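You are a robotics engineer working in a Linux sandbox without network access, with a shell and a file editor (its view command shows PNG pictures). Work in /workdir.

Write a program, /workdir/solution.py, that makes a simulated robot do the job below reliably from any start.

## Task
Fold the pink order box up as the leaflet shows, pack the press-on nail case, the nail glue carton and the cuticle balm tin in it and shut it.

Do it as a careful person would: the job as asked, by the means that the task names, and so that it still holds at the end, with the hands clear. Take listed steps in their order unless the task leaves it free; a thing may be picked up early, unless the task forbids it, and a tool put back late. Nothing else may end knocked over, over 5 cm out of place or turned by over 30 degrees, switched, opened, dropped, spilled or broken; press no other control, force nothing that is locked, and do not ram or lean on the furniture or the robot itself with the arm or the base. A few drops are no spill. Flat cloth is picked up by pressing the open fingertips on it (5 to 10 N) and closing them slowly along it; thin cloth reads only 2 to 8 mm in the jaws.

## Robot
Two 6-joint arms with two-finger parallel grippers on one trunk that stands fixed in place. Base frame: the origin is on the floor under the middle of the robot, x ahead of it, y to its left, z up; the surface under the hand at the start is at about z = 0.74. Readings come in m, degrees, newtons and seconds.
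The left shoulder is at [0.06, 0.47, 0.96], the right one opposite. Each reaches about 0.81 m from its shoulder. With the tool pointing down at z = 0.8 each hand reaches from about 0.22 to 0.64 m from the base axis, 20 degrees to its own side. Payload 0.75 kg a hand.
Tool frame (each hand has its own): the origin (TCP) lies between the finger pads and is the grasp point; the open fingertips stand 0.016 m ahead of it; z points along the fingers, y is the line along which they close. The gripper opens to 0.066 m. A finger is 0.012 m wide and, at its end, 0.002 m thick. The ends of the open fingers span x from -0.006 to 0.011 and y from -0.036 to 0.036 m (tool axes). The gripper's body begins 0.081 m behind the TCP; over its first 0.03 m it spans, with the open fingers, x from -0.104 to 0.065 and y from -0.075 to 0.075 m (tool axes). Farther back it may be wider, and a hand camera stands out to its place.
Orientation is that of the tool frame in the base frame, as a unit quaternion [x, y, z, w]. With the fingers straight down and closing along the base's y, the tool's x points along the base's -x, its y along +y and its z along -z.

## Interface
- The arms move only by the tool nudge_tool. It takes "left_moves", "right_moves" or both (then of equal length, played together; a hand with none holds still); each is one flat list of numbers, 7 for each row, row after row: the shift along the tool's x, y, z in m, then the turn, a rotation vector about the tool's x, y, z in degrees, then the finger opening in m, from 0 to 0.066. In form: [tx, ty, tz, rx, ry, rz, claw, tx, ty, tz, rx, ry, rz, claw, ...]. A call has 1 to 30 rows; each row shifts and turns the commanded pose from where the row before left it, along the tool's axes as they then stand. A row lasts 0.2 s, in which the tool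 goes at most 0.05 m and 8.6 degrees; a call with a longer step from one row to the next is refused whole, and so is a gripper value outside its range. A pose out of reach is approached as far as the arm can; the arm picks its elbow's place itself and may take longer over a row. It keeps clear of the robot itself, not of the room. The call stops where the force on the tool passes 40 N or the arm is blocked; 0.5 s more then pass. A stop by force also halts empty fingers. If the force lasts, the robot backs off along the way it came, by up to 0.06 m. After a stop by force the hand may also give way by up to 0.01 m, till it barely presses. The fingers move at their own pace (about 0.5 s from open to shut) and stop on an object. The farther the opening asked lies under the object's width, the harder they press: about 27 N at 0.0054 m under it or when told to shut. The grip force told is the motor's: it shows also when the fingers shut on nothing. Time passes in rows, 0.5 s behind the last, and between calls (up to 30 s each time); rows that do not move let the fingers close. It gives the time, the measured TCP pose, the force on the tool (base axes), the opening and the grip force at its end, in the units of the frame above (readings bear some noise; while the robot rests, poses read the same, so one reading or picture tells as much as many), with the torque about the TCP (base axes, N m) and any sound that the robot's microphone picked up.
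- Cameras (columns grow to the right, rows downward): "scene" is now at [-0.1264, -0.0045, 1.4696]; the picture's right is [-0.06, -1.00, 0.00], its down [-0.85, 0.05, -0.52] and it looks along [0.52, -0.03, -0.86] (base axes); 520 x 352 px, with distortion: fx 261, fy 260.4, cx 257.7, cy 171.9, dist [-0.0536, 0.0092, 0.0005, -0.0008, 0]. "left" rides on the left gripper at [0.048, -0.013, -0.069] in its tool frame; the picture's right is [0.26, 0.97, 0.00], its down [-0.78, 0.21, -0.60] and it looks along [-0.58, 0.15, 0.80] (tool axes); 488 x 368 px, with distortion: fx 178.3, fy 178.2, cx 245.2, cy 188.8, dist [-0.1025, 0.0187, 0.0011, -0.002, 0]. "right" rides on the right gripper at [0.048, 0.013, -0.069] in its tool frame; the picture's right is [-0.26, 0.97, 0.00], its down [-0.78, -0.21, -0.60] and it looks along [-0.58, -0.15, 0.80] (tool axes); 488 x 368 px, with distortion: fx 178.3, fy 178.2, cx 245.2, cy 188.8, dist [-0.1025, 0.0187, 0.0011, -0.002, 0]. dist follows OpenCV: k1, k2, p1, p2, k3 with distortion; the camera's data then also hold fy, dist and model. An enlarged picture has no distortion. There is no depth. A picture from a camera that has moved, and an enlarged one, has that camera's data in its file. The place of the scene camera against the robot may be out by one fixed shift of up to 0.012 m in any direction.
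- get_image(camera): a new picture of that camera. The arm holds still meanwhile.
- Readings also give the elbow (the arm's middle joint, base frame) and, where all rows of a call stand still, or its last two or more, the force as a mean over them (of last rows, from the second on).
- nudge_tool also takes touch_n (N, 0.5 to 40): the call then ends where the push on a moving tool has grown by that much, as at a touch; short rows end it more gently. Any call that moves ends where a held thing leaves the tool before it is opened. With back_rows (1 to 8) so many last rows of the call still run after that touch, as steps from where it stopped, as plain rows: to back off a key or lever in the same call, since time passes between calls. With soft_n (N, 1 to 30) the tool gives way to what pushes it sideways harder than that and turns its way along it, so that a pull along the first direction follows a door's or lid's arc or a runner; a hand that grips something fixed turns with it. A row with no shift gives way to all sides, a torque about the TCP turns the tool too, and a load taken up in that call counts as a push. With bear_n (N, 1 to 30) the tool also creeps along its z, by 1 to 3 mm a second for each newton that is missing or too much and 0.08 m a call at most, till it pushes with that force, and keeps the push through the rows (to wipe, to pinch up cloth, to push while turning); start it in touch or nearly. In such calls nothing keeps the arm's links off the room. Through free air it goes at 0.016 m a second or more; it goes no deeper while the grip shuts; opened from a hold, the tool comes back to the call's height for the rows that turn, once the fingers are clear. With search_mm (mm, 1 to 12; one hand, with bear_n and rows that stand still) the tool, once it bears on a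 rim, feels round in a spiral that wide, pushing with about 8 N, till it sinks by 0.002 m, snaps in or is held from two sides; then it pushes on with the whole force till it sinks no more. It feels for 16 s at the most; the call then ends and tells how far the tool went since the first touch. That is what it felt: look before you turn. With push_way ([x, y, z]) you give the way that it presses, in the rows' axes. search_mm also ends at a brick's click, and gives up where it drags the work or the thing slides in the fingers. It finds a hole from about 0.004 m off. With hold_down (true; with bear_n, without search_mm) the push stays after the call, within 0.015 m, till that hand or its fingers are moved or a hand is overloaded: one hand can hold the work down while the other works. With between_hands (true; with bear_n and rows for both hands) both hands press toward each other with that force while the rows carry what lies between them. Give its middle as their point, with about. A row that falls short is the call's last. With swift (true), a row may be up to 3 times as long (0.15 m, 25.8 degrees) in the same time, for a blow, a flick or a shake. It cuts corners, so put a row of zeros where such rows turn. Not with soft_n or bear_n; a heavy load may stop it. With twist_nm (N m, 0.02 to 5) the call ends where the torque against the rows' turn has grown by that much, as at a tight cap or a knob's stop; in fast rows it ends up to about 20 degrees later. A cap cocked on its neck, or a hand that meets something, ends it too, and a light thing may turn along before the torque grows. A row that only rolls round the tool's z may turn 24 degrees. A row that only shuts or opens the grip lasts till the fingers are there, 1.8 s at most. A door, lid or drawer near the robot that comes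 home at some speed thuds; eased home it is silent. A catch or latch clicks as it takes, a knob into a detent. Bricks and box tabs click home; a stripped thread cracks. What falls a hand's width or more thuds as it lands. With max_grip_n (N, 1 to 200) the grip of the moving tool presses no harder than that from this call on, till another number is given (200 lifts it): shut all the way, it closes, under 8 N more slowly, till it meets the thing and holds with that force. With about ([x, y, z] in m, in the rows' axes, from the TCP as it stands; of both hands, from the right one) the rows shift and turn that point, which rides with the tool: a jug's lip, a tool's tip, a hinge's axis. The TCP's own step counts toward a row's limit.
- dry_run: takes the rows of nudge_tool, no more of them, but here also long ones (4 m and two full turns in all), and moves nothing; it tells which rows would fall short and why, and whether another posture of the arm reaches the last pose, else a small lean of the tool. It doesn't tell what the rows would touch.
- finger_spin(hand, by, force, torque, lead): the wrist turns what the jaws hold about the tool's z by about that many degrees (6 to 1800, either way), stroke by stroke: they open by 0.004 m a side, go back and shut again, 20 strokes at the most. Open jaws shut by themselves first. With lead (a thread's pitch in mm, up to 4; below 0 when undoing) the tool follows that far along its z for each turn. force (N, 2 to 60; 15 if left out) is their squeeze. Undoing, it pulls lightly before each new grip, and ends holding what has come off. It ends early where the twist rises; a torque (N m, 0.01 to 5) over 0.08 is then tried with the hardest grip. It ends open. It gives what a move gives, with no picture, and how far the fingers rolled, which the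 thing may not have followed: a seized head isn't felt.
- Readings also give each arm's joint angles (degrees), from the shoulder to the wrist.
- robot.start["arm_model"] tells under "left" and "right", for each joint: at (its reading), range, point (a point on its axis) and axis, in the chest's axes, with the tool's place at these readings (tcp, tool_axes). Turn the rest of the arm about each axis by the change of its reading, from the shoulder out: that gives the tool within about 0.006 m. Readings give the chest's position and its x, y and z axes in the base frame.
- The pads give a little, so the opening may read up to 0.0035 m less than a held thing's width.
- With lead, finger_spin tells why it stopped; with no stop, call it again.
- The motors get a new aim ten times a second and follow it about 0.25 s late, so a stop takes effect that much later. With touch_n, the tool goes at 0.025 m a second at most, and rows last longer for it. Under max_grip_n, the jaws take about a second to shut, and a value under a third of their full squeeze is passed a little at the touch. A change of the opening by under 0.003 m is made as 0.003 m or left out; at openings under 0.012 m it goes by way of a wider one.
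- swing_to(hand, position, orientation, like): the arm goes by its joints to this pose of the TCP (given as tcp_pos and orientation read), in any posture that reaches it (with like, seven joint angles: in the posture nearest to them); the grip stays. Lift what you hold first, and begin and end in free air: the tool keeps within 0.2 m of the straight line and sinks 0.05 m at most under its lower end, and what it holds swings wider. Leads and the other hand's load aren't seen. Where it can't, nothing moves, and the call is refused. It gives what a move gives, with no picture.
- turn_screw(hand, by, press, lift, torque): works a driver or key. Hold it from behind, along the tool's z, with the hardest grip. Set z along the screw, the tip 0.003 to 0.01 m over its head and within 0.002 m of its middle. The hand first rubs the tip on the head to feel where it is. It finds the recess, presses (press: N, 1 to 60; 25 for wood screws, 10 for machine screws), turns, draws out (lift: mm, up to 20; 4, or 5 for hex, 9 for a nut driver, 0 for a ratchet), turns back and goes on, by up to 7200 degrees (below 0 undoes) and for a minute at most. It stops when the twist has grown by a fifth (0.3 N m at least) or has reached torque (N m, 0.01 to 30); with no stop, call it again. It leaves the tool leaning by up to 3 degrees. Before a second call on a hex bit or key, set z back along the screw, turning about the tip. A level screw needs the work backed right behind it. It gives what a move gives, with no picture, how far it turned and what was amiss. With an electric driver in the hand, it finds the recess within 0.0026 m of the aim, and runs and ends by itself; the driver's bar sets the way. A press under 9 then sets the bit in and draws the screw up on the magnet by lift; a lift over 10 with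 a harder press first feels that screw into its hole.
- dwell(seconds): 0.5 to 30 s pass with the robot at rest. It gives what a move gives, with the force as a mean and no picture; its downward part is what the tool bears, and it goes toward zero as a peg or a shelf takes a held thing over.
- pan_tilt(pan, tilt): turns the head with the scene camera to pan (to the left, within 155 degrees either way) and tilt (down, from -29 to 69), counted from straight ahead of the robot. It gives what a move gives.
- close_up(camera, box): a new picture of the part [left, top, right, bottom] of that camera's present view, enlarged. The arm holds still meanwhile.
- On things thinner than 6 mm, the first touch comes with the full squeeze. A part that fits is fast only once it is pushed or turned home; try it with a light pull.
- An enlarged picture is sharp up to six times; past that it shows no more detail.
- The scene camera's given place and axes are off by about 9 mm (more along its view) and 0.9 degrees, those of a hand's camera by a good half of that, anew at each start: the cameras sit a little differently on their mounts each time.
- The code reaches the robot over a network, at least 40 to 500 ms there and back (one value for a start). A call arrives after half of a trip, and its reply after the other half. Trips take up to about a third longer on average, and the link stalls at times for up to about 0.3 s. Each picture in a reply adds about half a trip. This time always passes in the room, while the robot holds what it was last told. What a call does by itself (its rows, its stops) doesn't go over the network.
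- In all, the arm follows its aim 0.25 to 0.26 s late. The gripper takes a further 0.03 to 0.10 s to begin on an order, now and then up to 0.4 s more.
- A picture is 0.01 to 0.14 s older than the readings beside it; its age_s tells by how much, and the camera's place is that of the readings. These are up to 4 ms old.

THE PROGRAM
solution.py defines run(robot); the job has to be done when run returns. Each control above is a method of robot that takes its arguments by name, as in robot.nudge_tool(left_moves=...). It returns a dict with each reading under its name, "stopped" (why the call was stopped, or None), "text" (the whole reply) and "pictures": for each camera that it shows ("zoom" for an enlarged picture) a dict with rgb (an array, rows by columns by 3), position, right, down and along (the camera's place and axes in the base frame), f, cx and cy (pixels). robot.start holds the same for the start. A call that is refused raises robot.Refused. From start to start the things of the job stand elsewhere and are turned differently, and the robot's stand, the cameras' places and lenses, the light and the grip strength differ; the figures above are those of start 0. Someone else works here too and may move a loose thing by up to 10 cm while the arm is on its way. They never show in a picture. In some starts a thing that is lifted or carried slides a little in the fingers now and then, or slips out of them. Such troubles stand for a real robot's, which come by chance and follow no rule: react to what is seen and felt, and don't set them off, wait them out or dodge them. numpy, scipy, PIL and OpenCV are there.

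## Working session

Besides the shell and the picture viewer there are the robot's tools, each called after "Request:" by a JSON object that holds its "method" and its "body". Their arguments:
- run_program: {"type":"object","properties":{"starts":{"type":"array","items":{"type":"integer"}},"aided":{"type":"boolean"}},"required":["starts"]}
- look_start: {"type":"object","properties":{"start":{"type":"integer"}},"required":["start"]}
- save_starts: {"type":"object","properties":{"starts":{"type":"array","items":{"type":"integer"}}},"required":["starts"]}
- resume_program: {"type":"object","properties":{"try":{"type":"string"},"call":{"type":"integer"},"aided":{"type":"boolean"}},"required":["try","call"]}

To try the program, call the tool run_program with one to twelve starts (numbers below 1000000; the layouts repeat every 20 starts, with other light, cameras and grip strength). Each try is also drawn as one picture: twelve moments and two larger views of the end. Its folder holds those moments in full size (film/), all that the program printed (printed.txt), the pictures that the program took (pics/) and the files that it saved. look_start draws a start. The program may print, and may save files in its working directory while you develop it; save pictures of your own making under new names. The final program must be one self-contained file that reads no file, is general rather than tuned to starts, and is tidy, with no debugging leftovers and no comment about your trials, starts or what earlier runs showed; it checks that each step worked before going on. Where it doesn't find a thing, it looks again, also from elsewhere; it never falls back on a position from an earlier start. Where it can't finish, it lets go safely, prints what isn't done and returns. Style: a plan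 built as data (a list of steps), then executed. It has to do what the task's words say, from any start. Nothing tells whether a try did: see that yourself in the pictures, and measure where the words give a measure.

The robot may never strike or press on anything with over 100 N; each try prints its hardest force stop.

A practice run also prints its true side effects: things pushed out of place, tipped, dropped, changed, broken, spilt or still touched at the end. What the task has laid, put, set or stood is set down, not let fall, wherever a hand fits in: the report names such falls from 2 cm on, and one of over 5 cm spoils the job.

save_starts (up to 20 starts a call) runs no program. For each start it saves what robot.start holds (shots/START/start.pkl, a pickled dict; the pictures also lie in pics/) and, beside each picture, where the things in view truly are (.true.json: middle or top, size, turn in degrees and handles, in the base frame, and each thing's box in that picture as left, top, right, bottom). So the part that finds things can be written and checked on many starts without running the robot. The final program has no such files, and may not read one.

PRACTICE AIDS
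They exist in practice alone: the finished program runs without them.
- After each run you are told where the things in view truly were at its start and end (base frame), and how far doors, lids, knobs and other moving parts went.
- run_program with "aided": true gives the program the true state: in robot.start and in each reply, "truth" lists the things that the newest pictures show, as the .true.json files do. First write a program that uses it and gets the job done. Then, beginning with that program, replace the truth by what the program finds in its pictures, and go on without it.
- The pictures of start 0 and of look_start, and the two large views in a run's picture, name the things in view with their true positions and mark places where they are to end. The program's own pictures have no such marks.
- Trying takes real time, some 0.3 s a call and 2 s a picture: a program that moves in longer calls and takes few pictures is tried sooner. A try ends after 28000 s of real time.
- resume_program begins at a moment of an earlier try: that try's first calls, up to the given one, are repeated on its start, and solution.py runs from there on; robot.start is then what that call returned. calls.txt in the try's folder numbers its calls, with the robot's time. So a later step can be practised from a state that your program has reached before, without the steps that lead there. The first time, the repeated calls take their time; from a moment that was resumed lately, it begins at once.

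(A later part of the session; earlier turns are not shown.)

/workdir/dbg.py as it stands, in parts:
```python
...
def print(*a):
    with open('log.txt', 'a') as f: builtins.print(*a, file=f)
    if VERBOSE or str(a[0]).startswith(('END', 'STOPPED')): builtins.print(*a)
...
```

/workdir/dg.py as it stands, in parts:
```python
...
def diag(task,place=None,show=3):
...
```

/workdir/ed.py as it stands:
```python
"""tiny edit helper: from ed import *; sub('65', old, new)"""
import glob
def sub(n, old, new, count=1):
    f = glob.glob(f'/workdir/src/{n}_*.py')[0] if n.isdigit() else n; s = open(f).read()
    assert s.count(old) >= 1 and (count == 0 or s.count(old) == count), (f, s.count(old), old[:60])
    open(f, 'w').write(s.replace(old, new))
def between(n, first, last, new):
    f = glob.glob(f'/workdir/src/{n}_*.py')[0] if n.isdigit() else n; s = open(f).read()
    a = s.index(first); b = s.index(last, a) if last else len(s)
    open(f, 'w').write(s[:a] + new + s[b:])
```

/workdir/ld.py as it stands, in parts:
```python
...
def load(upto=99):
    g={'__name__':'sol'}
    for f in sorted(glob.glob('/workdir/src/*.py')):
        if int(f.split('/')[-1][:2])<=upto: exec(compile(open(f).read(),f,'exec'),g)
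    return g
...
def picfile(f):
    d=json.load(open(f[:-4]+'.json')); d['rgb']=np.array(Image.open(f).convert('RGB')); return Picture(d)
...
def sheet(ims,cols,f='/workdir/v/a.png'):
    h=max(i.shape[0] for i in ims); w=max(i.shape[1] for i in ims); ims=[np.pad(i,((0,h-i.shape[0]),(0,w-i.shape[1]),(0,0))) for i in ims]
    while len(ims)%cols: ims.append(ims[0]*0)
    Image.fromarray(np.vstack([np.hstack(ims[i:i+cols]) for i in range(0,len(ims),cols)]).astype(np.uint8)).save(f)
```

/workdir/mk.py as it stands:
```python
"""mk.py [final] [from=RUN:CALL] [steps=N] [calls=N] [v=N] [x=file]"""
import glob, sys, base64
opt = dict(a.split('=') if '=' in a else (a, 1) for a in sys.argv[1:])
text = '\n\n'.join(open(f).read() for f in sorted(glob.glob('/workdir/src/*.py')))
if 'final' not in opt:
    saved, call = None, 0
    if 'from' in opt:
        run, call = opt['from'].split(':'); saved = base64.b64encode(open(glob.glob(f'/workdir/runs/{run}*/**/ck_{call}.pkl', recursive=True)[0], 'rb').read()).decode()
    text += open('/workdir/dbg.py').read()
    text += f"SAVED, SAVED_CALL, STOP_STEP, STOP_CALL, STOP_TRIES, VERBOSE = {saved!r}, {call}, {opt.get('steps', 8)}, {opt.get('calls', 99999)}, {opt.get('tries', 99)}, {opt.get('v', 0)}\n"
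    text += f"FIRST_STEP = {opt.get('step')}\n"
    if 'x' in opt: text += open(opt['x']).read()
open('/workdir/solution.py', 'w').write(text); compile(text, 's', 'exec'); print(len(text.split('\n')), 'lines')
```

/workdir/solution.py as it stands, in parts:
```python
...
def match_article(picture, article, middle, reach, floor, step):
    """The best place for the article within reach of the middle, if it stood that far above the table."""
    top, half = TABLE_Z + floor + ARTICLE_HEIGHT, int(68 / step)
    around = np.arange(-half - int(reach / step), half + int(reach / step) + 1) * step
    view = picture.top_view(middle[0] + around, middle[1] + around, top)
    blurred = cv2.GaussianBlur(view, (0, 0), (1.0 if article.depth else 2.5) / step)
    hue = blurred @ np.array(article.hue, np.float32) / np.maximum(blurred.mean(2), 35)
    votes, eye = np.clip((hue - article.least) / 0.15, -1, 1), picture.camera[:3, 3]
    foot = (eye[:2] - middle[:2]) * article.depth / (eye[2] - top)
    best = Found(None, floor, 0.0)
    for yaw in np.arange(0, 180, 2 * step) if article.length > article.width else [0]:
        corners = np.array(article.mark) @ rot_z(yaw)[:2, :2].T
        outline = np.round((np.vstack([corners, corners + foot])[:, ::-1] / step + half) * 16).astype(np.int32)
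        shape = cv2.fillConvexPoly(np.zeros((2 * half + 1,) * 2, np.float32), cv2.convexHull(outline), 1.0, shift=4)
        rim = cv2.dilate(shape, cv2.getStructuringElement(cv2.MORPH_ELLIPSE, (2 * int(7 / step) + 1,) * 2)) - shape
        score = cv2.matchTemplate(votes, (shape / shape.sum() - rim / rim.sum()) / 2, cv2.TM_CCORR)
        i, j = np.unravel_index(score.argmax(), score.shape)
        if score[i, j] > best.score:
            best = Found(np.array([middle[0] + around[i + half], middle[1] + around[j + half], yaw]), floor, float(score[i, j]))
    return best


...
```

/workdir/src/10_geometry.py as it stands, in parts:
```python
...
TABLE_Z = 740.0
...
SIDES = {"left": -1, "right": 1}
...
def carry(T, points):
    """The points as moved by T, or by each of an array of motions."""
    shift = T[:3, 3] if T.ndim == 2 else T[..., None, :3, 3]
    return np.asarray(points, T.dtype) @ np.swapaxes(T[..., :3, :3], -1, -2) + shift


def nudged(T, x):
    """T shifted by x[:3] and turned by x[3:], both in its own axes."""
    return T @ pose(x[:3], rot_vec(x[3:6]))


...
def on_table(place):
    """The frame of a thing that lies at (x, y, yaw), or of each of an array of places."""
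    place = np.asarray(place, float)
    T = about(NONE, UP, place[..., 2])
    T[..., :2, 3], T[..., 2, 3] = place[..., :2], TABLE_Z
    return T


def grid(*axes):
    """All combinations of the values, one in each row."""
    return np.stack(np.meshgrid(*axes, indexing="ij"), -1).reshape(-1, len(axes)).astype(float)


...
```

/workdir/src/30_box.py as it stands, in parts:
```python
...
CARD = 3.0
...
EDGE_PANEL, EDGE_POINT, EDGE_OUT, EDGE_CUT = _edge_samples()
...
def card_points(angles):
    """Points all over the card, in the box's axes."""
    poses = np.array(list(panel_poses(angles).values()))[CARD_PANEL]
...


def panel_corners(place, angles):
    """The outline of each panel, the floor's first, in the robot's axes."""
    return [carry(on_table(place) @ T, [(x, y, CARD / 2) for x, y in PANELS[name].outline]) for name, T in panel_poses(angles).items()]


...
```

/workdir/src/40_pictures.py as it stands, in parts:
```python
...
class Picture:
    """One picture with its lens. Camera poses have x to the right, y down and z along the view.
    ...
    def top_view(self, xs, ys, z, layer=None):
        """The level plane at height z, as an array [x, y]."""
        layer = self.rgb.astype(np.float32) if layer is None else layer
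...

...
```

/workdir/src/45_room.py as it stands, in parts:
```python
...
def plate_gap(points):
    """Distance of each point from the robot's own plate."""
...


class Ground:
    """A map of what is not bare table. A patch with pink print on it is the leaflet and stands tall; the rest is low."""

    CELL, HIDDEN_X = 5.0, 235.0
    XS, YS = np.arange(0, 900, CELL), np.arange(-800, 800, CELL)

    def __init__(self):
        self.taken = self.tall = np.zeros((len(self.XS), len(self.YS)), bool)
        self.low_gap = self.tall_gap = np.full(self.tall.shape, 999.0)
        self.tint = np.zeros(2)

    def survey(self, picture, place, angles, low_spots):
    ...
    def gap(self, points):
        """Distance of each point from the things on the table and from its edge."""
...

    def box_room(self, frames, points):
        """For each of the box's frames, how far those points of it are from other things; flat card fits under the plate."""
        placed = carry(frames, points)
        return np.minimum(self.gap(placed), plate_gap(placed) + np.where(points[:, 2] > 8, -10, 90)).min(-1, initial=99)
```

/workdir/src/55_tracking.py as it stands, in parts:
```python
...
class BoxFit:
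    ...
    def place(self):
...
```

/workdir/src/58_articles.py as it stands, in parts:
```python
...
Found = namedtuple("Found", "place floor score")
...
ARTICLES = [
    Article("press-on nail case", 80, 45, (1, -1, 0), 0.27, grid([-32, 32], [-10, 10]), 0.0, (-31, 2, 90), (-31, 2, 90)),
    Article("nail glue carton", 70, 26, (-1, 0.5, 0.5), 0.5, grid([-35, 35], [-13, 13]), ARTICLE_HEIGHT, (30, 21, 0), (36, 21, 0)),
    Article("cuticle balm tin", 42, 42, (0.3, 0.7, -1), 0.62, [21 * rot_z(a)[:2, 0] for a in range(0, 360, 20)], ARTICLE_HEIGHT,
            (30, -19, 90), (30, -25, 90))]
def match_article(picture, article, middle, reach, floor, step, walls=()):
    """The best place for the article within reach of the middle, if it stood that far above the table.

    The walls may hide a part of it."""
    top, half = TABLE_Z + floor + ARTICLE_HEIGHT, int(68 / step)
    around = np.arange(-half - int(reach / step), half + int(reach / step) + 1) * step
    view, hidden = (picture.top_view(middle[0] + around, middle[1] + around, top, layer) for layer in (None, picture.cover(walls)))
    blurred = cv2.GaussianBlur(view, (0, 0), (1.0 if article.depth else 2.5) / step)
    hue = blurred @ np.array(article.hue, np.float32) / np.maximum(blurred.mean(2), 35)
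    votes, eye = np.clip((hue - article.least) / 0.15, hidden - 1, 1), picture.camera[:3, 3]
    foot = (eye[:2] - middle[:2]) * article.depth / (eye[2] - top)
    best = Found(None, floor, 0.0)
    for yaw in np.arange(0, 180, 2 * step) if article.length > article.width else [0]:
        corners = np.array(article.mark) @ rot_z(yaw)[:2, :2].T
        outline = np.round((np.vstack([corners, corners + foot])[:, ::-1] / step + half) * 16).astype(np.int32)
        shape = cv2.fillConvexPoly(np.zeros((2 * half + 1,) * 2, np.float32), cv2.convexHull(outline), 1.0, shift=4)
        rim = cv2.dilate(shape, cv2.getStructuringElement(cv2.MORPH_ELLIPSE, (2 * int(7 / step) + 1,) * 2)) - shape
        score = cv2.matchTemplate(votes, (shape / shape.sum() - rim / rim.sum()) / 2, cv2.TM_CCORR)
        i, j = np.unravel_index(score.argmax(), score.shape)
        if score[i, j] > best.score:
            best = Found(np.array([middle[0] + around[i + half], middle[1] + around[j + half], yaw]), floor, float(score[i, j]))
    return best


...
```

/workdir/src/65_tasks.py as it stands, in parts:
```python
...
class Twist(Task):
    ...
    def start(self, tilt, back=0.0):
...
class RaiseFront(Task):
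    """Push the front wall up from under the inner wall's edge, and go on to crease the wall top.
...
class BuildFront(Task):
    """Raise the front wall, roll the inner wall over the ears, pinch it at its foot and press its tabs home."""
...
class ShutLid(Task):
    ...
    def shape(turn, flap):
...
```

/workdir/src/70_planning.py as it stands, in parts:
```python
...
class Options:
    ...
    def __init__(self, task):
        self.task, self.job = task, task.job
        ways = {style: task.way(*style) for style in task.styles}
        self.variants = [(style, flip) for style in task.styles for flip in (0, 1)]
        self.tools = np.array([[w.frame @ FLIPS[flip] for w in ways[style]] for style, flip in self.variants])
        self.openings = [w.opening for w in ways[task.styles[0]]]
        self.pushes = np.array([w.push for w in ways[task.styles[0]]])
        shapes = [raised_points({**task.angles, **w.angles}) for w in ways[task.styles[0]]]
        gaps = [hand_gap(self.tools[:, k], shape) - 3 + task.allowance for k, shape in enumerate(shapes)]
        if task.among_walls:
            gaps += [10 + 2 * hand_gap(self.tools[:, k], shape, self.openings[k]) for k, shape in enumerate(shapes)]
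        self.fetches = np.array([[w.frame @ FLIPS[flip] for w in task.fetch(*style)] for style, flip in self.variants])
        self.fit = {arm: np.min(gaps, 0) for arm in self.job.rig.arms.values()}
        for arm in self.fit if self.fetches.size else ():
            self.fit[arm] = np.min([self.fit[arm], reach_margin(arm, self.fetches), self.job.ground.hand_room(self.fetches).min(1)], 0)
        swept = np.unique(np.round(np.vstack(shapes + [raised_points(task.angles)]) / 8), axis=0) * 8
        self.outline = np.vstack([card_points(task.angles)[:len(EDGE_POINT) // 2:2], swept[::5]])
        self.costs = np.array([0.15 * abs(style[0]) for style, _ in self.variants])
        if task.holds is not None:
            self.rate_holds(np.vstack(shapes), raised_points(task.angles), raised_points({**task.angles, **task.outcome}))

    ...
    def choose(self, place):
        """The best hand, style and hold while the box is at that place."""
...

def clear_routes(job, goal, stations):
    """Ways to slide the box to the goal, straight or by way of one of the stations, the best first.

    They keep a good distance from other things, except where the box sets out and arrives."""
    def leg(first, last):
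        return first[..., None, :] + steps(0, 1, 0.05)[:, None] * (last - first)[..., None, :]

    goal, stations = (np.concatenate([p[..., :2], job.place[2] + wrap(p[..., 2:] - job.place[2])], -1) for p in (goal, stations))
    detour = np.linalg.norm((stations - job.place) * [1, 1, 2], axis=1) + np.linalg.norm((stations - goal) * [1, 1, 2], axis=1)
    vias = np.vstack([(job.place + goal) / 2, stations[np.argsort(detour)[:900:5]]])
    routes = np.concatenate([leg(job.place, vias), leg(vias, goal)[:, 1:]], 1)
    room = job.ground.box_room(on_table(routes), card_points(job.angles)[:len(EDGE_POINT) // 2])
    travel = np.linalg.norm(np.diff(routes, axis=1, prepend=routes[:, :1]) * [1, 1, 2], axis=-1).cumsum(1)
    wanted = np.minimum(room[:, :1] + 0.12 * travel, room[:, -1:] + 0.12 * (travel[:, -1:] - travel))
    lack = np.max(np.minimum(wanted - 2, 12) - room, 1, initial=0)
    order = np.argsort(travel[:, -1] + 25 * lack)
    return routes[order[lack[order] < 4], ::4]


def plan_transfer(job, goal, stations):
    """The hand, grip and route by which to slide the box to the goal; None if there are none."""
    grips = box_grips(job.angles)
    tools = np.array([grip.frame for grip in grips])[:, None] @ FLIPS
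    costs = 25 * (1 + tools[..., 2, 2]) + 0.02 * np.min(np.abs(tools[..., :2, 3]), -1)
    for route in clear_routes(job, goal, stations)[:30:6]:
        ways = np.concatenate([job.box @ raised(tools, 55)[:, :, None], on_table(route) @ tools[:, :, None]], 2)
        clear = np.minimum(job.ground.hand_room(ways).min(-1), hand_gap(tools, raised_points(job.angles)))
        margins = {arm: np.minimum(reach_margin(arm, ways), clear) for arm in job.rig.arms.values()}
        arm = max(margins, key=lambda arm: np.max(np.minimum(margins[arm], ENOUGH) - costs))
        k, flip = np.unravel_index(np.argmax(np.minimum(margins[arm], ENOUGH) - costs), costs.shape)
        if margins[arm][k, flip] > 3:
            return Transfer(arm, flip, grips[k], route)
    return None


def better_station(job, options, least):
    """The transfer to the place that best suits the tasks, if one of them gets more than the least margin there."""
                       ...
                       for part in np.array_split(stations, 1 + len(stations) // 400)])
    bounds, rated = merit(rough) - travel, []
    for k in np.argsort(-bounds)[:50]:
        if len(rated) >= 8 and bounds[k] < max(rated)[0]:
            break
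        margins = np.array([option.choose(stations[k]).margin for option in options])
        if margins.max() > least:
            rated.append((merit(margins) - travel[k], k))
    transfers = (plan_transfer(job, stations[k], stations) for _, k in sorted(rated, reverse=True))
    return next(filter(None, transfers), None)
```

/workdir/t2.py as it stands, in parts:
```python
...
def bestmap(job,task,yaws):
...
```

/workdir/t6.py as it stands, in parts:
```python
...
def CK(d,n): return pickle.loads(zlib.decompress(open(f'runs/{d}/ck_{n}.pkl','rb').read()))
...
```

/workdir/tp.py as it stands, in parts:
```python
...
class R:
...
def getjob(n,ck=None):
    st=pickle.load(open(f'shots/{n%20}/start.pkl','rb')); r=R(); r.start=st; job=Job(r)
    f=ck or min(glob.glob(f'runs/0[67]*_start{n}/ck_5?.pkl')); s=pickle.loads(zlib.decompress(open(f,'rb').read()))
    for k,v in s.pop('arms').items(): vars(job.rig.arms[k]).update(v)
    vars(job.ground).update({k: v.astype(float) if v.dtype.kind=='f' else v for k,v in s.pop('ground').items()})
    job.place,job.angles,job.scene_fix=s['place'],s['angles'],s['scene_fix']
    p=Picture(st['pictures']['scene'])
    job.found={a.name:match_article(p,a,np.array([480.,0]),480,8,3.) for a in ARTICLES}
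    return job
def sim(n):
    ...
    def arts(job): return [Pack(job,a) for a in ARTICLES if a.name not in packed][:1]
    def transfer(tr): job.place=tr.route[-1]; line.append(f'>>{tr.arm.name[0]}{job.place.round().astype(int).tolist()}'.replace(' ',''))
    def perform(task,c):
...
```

View /workdir/v/a.png

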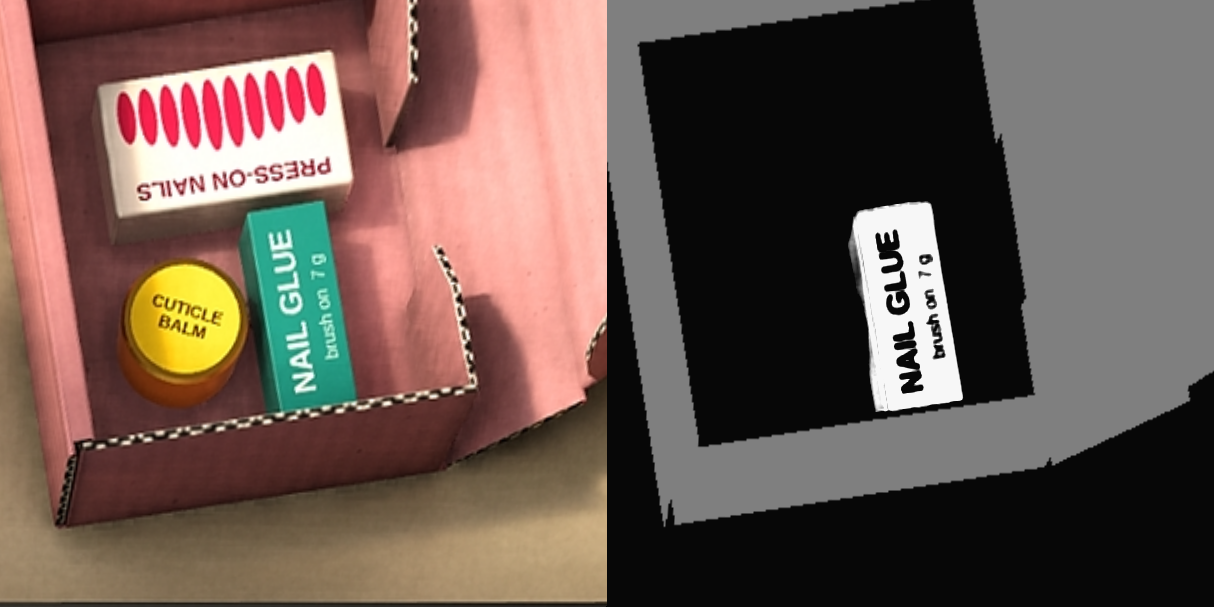

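```bash
cd /workdir && cat > e.py <<'E'
from ed import *
sub('58','''np.clip((hue - article.least) / 0.15, hidden - 1, 1), picture.camera[:3, 3]
''','''np.clip((hue - article.least) / 0.15, -1, 1), picture.camera[:3, 3]
''')
sub('58','''        score = cv2.matchTemplate(votes, (shape / shape.sum() - rim / rim.sum()) / 2, cv2.TM_CCORR)
''','''        inside, outside = (cv2.matchTemplate(layer, part / part.sum(), cv2.TM_CCORR)
                           for layer, part in ((np.maximum(votes, hidden - 1), shape), (votes, rim)))
        score = (inside - outside) / 2
''')
E
python3 e.py; cat > t10.py <<'E'
from t6 import *
d='111_start48'; s=CK(d,1021)
for n in (1079,1080,1082,1085):
    p=picfile(f'runs/{d}/pics/{n}_zoom.png'); p.camera=nudged(p.given,s['scene_fix'])
    print(*[f'{r.place} {r.score:.2f}' for a in ARTICLES for r in [match_article(p,a,s['found'][a.name][0],24,CARD,1.0,panel_corners(s['place'],s['angles'])[1:])]])
E
python3 t10.py; cat dg.py | head -40
```

```text
[ 368.1 -127.2  100. ] 0.61 [ 302. -154.    6.] 0.66 [ 301. -116.    0.] 0.87
[ 368.1 -127.2  100. ] 0.62 [ 303. -154.    6.] 0.65 [ 301. -116.    0.] 0.87
[ 368.1 -127.2  100. ] 0.61 [ 303. -154.    6.] 0.66 [ 300. -115.    0.] 0.87
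[ 368.1 -127.2  100. ] 0.61 [ 303. -154.    6.] 0.65 [ 300. -115.    0.] 0.87
from tp import *
def state(job,upto):
    A=job.angles
    for s in SIDES: A.update({s+' side':89.5,s+' front ear':89.5,s+' back ear':90.})
    if upto=='front': A.update(CurlFront.outcome); return
    A.update(BuildFront.outcome); A.update(RaiseLid.outcome)
    if upto=='wings': return
    for s in SIDES: A[s+' wing']=90.
    if upto=='flap': return
    A.update(BendFlap.outcome)
def diag(task,place=None,show=3):
    job=task.job; o=Options(task); ways={s:task.way(*s) for s in task.styles}; W=ways[task.styles[0]]
    shapes=[raised_points({**task.angles,**w.angles}) for w in W]
    body=np.array([hand_gap(o.tools[:,k],s)-3 for k,s in enumerate(shapes)]).T
    fing=np.array([hand_gap(o.tools[:,k],s,o.openings[k]) for k,s in enumerate(shapes)]).T
    print('==',task.name)
    for v in range(min(len(o.variants),show*2)):
        print(o.variants[v],'body',body[v].round().astype(int),'fing' ,fing[v].round().astype(int) if task.among_walls else '','pair',None if task.holds is None else o.pairs[v].max().round())
    return o
if __name__=='__main__':
    job=getjob(5); state(job,'front'); diag(BuildFront('fw',job))
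    state(job,'wings'); diag(TurnWing(job,'left')); diag(TurnWing(job,'right'))
    state(job,'pack')
    for a in ARTICLES: diag(Pack(job,a),show=4)
    diag(ShutLid('lid',job))
```

```bash
cd /workdir && cat > t11.py <<'E'
from dg import *
from t2 import bestmap
job=getjob(0); A=job.angles
for s in SIDES: A.update({s+' side':89.5,s+' front ear':89.5,s+' back ear':90.})
A.update(RaiseFront.outcome); job.place=np.array([351,-167,-176.]); job.attempts['front wall']=1
t=BuildFront('inner wall',job); bestmap(job,t,list(range(-360,0,20)))
o=diag(t,show=7); print(o.choose(job.place)[:1])
import ld
g=better_station.__globals__; old=g['plan_transfer']
def pt(job,goal,st):
    r=old(job,goal,st); print(goal,o.choose(goal).margin,job.ground.box_room(on_table(goal),card_points(job.angles)),len(g['clear_routes'](job,goal,st)),r is not None); return r
g['plan_transfer']=pt
print(job.ground.box_room(job.box,card_points(job.angles)))
better_station(job,[o],0)
E
python3 t11.py
```

```text
inner wall -360:r7/7(296,-224)n0 -340:r7/7(296,-224)n0 -320:r7/7(328,-208)n0 -300:r7/7(360,-176)n0 -280:r7/7(376,-128)n0 -260:r2/2(376,-176)n0 -240:l-2/-2(360,-96)n0 -220:l5/5(328,-64)n0 -200:l7/7(296,-64)n0 -180:l7/7(280,-80)n0 -160:l7/7(312,-80)n0 -140:l5/5(344,-96)n0 -120:l-6/-6(328,-160)n0 -100:l-22/-5(360,-240)n0 -80:l-22/-8(328,-336)n0 -60:l-21/-5(328,-400)n0 -40:r-21/-21(376,-400)n0 -20:r-21/-21(360,-400)n0
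== inner wall
((0,), 0) body [57 38 50 50 44 44 17 -1 57] fing  pair 14.0
((0,), 1) body [57 38 50 50 44 44 17 -1 57] fing  pair 13.0
((8,), 0) body [57 42 52 54 46 46 21  1 57] fing  pair 14.0
((8,), 1) body [57 32 41 44 35 35 11 -3 57] fing  pair 14.0
((-8,), 0) body [57 32 41 44 35 35 11 -3 57] fing  pair 12.0
((-8,), 1) body [57 42 52 54 46 46 21  1 57] fing  pair 14.0
((16,), 0) body [57 37 47 47 40 40 16 -5 57] fing  pair 14.0
((16,), 1) body [57 23 32 35 27 27  5 -3 57] fing  pair 14.0
((-16,), 0) body [57 23 32 35 27 27  5 -3 57] fing  pair 15.0
((-16,), 1) body [57 37 47 47 40 40 16 -5 57] fing  pair 15.0
((24,), 0) body [57 29 40 42 33 33  9 -8 57] fing  pair 18.0
((24,), 1) body [57 17 23 26 20 20 -1 -8 57] fing  pair 14.0
((-24,), 0) body [57 17 23 26 20 20 -1 -8 57] fing  pair 18.0
((-24,), 1) body [57 29 40 42 33 33  9 -8 57] fing  pair 19.0
(np.float64(-21.083171255833037),)
17.984375
[ 303.  -55. -172.] 7.0 -5.0 15 True
```

```bash
cd /workdir && python3 - <<'E'
from ed import *
sub('70','card_points(task.angles)[:len(EDGE_POINT) // 2:2], swept[::5]','edge_points(task.angles), swept[::5]')
sub('70','card_points(job.angles)[:len(EDGE_POINT) // 2])','edge_points(job.angles))')
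sub('30','def panel_corners(','''def edge_points(angles):
    return card_points(angles)[:len(EDGE_POINT) // 2]


def panel_corners(''')
E
cat > t11.py <<'E'
from tp import *
g=better_station.__globals__; old=g['plan_transfer']
def pt(job,goal,st):
    r=old(job,goal,st); print('  ',job.place,job.ground.box_room(job.box,edge_points(job.angles)),goal,job.ground.box_room(on_table(goal),edge_points(job.angles)),len(g['clear_routes'](job,goal,st)),r is not None); return r
g['plan_transfer']=pt
sim(0)
E
python3 t11.py
```

```text
   [ 335.1 -199.2 -127.7] -18.943191719450482 [ 383.1 -183.2 -127.7] 10.984375 2 True
   [ 383.1 -183.2 -127.7] 10.984375 [ 351.1 -151.2 -123.7] 7.197872887364184 0 False
   [ 383.1 -183.2 -127.7] 10.984375 [ 351.1 -135.2 -131.7] 6.541004553235467 0 False
   [ 383.1 -183.2 -127.7] 10.984375 [ 351.1 -167.2 -123.7] 5.0 0 False
   [ 383.1 -183.2 -127.7] 10.984375 [ 335.1 -135.2 -163.7] 5.0 0 False
   [ 383.1 -183.2 -127.7] 10.984375 [ 319.1 -151.2 -179.7] 5.0 0 False
   [ 383.1 -183.2 -127.7] 10.984375 [ 319.1 -135.2 -187.7] 5.0 0 False
   [ 383.1 -183.2 -127.7] 10.984375 [ 367.1 -151.2 -147.7] 7.0 0 False
   [ 383.1 -183.2 -127.7] 10.984375 [ 303.1 -135.2 -179.7] 5.0 0 False
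0: [ 335.1 -199.2 -127.7] | rse:R0m11 >>r[383,-183,-128] rs:R8m15 STOP there is no place where the hands could work on the left side's edge
```

```bash
cd /workdir && cat > t12.py <<'E'
from tp import *
def view(n,places=()):
    job=getjob(n); st=pickle.load(open(f'shots/{n%20}/start.pkl','rb')); p=Picture(st['pictures']['scene'])
    xs,ys=np.arange(100,800,1.),np.arange(-600,400,1.); im=p.top_view(xs,ys,TABLE_Z).astype(np.uint8).copy()
    g=job.ground.gap(grid(xs,ys,[TABLE_Z])).reshape(len(xs),len(ys)); im[(g<0)]=im[g<0]*0.6+np.array([100,0,0])
    for r,c in zip([job.place,*places],[(0,0,255),(0,255,0)]):
        for q in carry(on_table(np.array(r,float)),edge_points(job.angles)): cv2.circle(im,(int(q[1]-ys[0]),int(q[0]-xs[0])),1,c,-1)
    return im[::-1,::-1]
sheet([view(0,[(383,-183,-128)]),view(1)],2)
E
python3 t12.py
```

```text
(no output)
```

View /workdir/v/a.png

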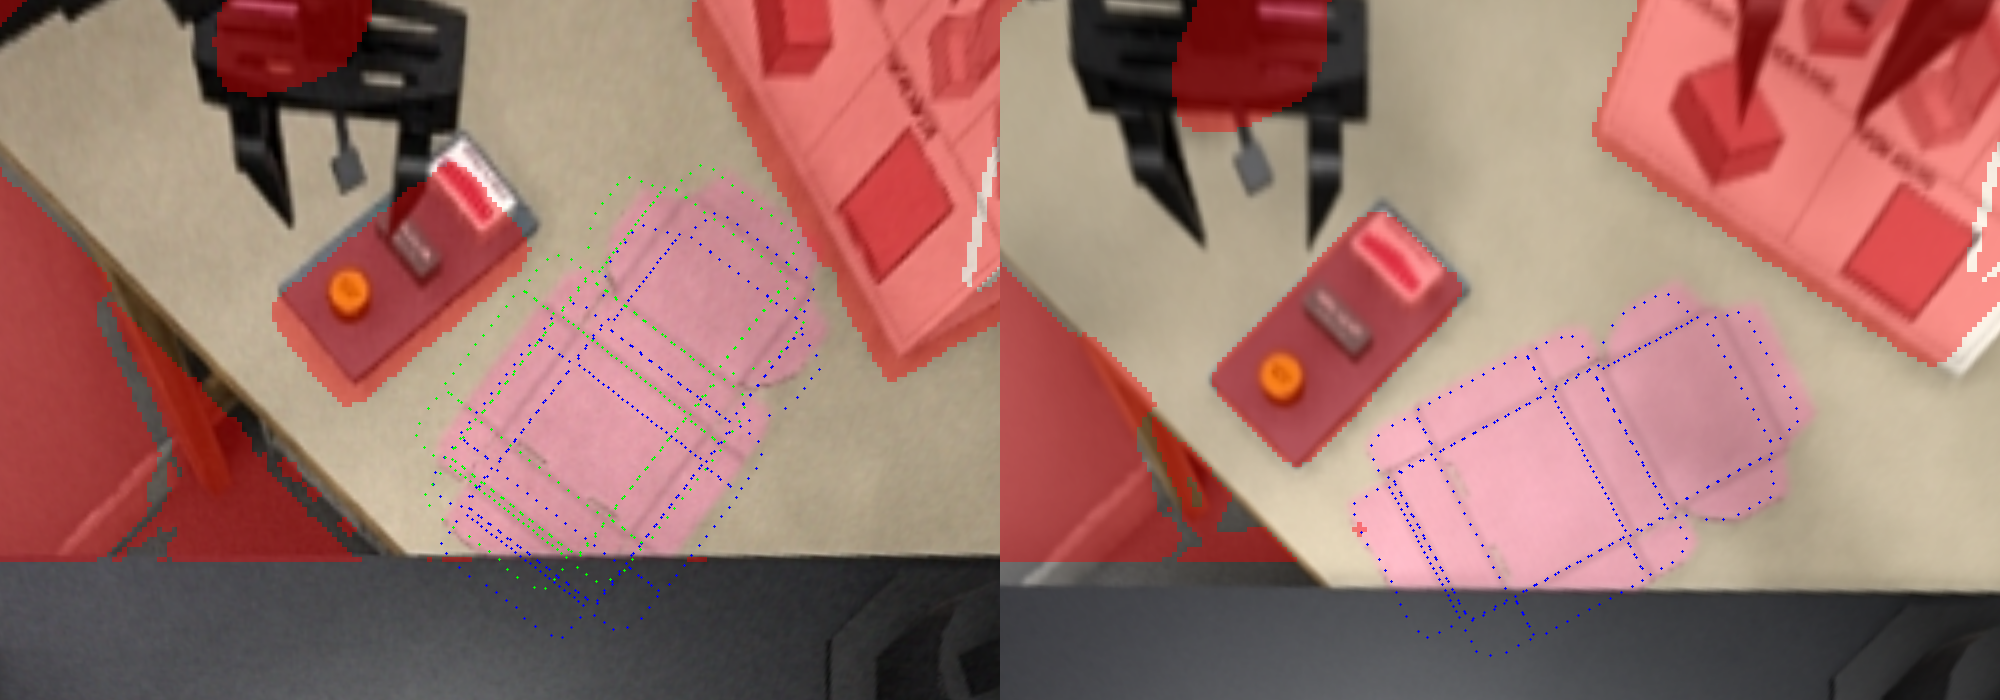

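```bash
cd /workdir && python3 - <<'E'
from ed import *
sub('45','CELL, HIDDEN_X = 5.0, 235.0','CELL, HIDDEN_X = 5.0, 245.0')
sub('70','''def clear_routes(job, goal, stations):
    """Ways to slide the box to the goal, straight or by way of one of the stations, the best first.

    They keep a good distance from other things, except where the box sets out and arrives."""''','''def clear_routes(job, goal, stations, distance):
    """Ways to slide the box to the goal, straight or by way of one of the stations, the best first.

    They keep that distance from other things or more, except where the box sets out and arrives."""''')
sub('70','''    wanted = np.minimum(room[:, :1] + 0.12 * travel, room[:, -1:] + 0.12 * (travel[:, -1:] - travel))
    lack = np.max(np.minimum(wanted - 2, 12) - room, 1, initial=0)
    order = np.argsort(travel[:, -1] + 25 * lack)
    return routes[order[lack[order] < 4], ::4]
''','''    possible = np.minimum(room[:, :1] + 0.12 * travel, room[:, -1:] + 0.12 * (travel[:, -1:] - travel))
    order = np.argsort(travel[:, -1] + 25 * np.max(np.minimum(possible, 14) - room, 1, initial=0))
    return routes[order[np.all(room >= np.minimum(possible - 5, distance), 1)[order]], ::4]
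''')
sub('70','def plan_transfer(job, goal, stations):','def plan_transfer(job, goal, stations, distance):')
sub('70','clear_routes(job, goal, stations)[:30:6]','clear_routes(job, goal, stations, distance)[:30:6]')
sub('70','(plan_transfer(job, stations[k], stations) for _, k in sorted(rated, reverse=True))','(plan_transfer(job, stations[k], stations, distance) for distance in (9, 3) for _, k in sorted(rated, reverse=True))')
sub('tp.py',"f=ck or min(glob.glob(f'runs/0[67]*_start{n}/ck_5?.pkl'));","f=ck or max(f for f in glob.glob('runs/*_start*/ck_[56]?.pkl') if int(f.split('start')[1].split('/')[0])%20==n%20);")
sub('tp.py',"    job.place,job.angles,job.scene_fix=","    job.ground.taken[:50]=False; job.ground.low_gap=5*(np.minimum(cv2.distanceTransform((~job.ground.taken).astype(np.uint8),cv2.DIST_L2,5),200)-cv2.distanceTransform(job.ground.taken.astype(np.uint8),cv2.DIST_L2,5))\n    job.place,job.angles,job.scene_fix=")
sub('tp.py',"    job.found={a.name:match_article(p,a,np.array([480.,0]),480,8,3.) for a in ARTICLES}","    job.found={k:Found(*v) for k,v in s['found'].items()} if len(s.get('found',()))==3 else {a.name:match_article(p,a,np.array([480.,0]),480,8,3.) for a in ARTICLES}")
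sub('tp.py',"def transfer(tr): job.place=tr.route[-1]; line.append(f'>>{tr.arm.name[0]}{job.place.round().astype(int).tolist()}'.replace(' ',''))","def transfer(tr): job.place=tr.route[-1]; line.append(f'>>{tr.arm.name[0]}{job.place.round().astype(int).tolist()}c{job.ground.box_room(on_table(tr.route[2:-2]),edge_points(job.angles)).min():.0f}'.replace(' ',''))")
E
export OMP_NUM_THREADS=1; (python3 tp.py 0 1 2 3 4 > o1.txt 2>&1 &) ; python3 tp.py 5 6 7 8 9 19 > o2.txt 2>&1; sleep 10; cat o1.txt o2.txt | sed 's/\[\([0-9-]*\),\([0-9-]*\),\([0-9-]*\)\]/\3/g; s/:\([LR]\)[-0-9]*m/\1/g' | cut -c1-420
```

```text
0: [ 335.3 -198.8 -127.7] | rseR11 >>r-128c-6 lseL8 lsL18 rsR19 | lbeR22 rbeR22 rfeR14 >>r-148c16 lfeR7 | feL15 fwL14 >>r-160c31 iwL7 | leR19 olR22 bwR17 | >>r-180c14 lwR10 rwR9 | fR16 | pncR16 ngcR17 cbtL17 | lR12
1: [ 304.8 -130.9 -151.6] | lseL16 lsL20 >>r-124c35 rseR19 >>r-128c-23 rsR18 | lbeR9 rbeR21 rfeR14 >>r-172c18 lfeR10 | feL22 fwL14 >>r-168c35 iwL7 | leR16 olR22 bwR18 | lwR10 >>r-156c35 rwR16 | fR14 | pncR15 ngcR17 cbtL16 | >>r-168c32 lR12
2: [ 327.6 -140.3 -164.7] | lseR15 >>r-165c7 lsR21 >>r-137c14 rseR19 >>r-117c-4 rsR17 | lbeR9 rbeR19 lfeL8 rfeR10 | >>r-145c14 feL21 fwL9 >>r-165c19 iwL7 | leR22 olR22 bwR16 | lwR10 >>r-153c27 rwR16 | fR16 | pncR15 >>r-165c32 ngcR15 cbtL17 | >>r-169c33 lR12
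3: [ 327.1 -120.2 -139.6] | lseL22 lsL16 >>r-120c35 rseR19 >>r-140c-16 rsR16 | lbeR16 rbeR22 rfeR14 >>r-176c18 lfeR12 | feL22 fwL14 >>r-172c34 iwL7 | leR22 olR22 bwR17 | lwR10 >>r-152c19 rwR16 | fR16 | pncR15 ngcR17 >>r-148c30 cbtL22 | >>r-168c35 lR12
4: [ 334.7 -137.7 -153.8] | lseR14 lsR22 >>r-134c28 rseR19 >>r-122c-1 rsR19 | lbeR16 rbeR20 rfeR14 >>r-150c25 lfeL22 | feL16 >>r-154c-8 fwL16 >>r-158c21 iwL7 | leR16 olR22 bwR16 | rwR16 >>r-170c25 lwR10 | fR16 | pncR15 ngcR16 cbtL22 | lR12
5: [ 321.  -138.8 -146.2] | lseL13 lsL17 >>r-118c25 rseR19 >>r-114c-18 rsR19 | lbeR9 rbeR19 rfeR9 >>r-118c20 lfeL15 | >>r-138c18 feL22 >>r-158c6 fwL15 >>r-162c22 iwL7 | leR16 olR22 bwR16 | >>r-198c21 lwR10 rwR10 | fR16 | pncR10 ngcR11 cbtL16 | >>r-202c25 lR12
6: [ 312.6 -147.4 -137.4] | lseL20 lsL19 >>r-117c46 rseR19 >>r-113c-10 rsR19 | rbeR19 rfeR11 >>r-117c16 lbeR14 lfeL20 | >>r-145c31 feL22 fwL11 >>r-165c27 iwL7 | leR19 olR22 bwR16 | lwR10 >>r-153c37 rwR16 | fR17 | pncR15 ngcR17 cbtL16 | >>r-165c28 lR12
7: [ 297.9 -139.7 -127.7] | lseL22 lsL20 >>r-124c28 rseR19 >>r-128c-30 rsR16 | lbeR16 rbeR20 rfeR14 >>r-188c11 lfeR18 | feL20 fwL14 >>r-168c25 iwL7 | leR22 olR22 bwR16 | lwR10 >>r-156c16 rwR16 | fR16 | pncR16 ngcR18 cbtL22 | >>r-168c14 lR12
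8: [ 325.2 -129.  -126.5] | lseL20 lsL15 rseR16 >>r-122c-9 rsR19 | lbeR21 rbeR21 rfeR14 >>r-142c25 lfeL10 | >>r-154c16 feL22 >>r-158c-1 fwL16 >>r-162c32 iwL7 | leR16 olR22 bwR16 | >>r-182c18 lwR10 rwR10 | fR15 | pncR15 ngcR17 cbtL19 | lR12
9: [ 306.9 -147.1 -138.4] | lseL21 lsL20 >>r-126c49 rseR19 >>r-122c-21 rsR19 | lbeR16 rbeR20 rfeR14 >>r-118c16 lfeL15 | >>r-146c21 feL22 fwL14 >>r-166c18 iwL7 | leR21 olR22 bwR16 | lwR10 >>r-154c29 rwR16 | fR16 | pncR16 ngcR17 cbtL10 | >>r-166c29 lR12
19: [ 357.7   97.8 -106.8] | lseL22 lsL16 rseR16 rsR17 | lbeL15 rfeL11 >>l-135c27 rbeR22 lfeL22 | feL19 >>l-179c15 fwL16 iwL7 | leR22 >>l-167c98 olR22 bwR18 | >>l-235c32 lwR10 rwL16 | fL12 | pncL16 ngcL16 cbtL22 | >>l-303c17 lL12
```

```bash
cd /workdir && python3 - <<'E'
from ed import *
between('45','    def box_room(self',None,'''    def box_gaps(self, frames, points):
        """For each of the box's frames, how far those points of it are from other things, and from the plate.

        Flat card fits under the plate."""
        placed = carry(frames, points)
        return np.min([self.gap(placed), plate_gap(placed) + np.where(points[:, 2] > 8, -10, 90)], -1, initial=99)

    def box_room(self, frames, points):
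        return self.box_gaps(frames, points).min(0)
''')
between('70','    room = job.ground.box_room(on_table(routes)','def plan_transfer','''    gaps = job.ground.box_gaps(on_table(routes), edge_points(job.angles))
    travel = np.linalg.norm(np.diff(routes, axis=1, prepend=routes[:, :1]) * [1, 1, 2], axis=-1).cumsum(1)
    possible = np.minimum(gaps[..., :1] + 0.12 * travel, gaps[..., -1:] + 0.12 * (travel[:, -1:] - travel))
    order = np.argsort(travel[:, -1] + 25 * np.max(np.minimum(possible, 14) - gaps, (0, 2), initial=0))
    return routes[order[np.all(gaps >= np.minimum(possible - 5, distance), (0, 2))[order]], ::4]


''')
sub('tp.py','job.ground.box_room(on_table(tr.route[2:-2]),edge_points(job.angles)).min()','job.ground.box_gaps(on_table(tr.route[2:-2]),edge_points(job.angles))[0].min()')
E
export OMP_NUM_THREADS=1; (python3 tp.py 0 1 2 3 4 > o1.txt 2>&1 &) ; python3 tp.py 5 6 7 8 9 19 > o2.txt 2>&1; sleep 10; cat o1.txt o2.txt | sed 's/\[\([0-9-]*\),\([0-9-]*\),\([0-9-]*\)\]/\3/g; s/:\([LR]\)[-0-9]*m/\1/g' | cut -c1-420 | sed 's/| feL.*iwL7 |/../' | cut -c1-130; grep -c STOP o1.txt o2.txt;  python3 mk.py tries=8
```

```text
0: [ 335.3 -198.8 -127.7] | rseR11 >>r-128c14 lseL8 lsL18 rsR19 | lbeR22 rbeR22 rfeR14 >>r-148c16 lfeR7 .. leR19 olR22 bwR17 | >>r
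1: [ 304.8 -130.9 -151.6] | lseL16 lsL20 >>r-124c35 rseR19 >>r-128c18 rsR18 | lbeR9 rbeR21 rfeR14 >>r-172c18 lfeR10 .. leR16 olR22
2: [ 327.6 -140.3 -164.7] | lseR15 >>r-165c7 lsR21 >>r-137c14 rseR19 >>r-117c11 rsR17 | lbeR9 rbeR19 lfeL8 rfeR10 | >>r-145c14 feL
3: [ 327.1 -120.2 -139.6] | lseL22 lsL16 >>r-120c35 rseR19 >>r-140c18 rsR16 | lbeR16 rbeR22 rfeR14 >>r-176c18 lfeR12 .. leR22 olR2
4: [ 334.7 -137.7 -153.8] | lseR14 lsR22 >>r-134c28 rseR19 >>r-122c32 rsR19 | lbeR16 rbeR20 rfeR14 >>r-150c25 lfeL22 .. leR16 olR2
5: [ 321.  -138.8 -146.2] | lseL13 lsL17 >>r-118c25 rseR19 >>r-114c18 rsR19 | lbeR9 rbeR19 rfeR9 >>r-118c20 lfeL15 | >>r-138c18 fe
6: [ 312.6 -147.4 -137.4] | lseL20 lsL19 >>r-117c46 rseR19 >>r-113c16 rsR19 | rbeR19 rfeR11 >>r-117c16 lbeR14 lfeL20 | >>r-145c40 
7: [ 297.9 -139.7 -127.7] | lseL22 lsL20 >>r-124c28 rseR19 >>r-128c16 rsR16 | lbeR16 rbeR20 rfeR14 >>r-188c11 lfeR18 .. leR22 olR2
8: [ 325.2 -129.  -126.5] | lseL20 lsL15 rseR16 >>r-122c16 rsR19 | lbeR21 rbeR21 rfeR14 >>r-142c25 lfeL10 | >>r-154c54 feL22 >>r-1
9: [ 306.9 -147.1 -138.4] | lseL21 lsL20 >>r-126c49 rseR19 >>r-122c33 rsR19 | lbeR16 rbeR20 rfeR14 >>r-118c16 lfeL15 | >>r-146c21 
19: [ 357.7   97.8 -106.8] | lseL22 lsL16 rseR16 rsR17 | lbeL15 rfeL11 >>l-135c27 rbeR22 lfeL22 .. leR22 >>l-167c99 olR22 bwR18 | 
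o1.txt:0
o2.txt:0
2440 lines
```

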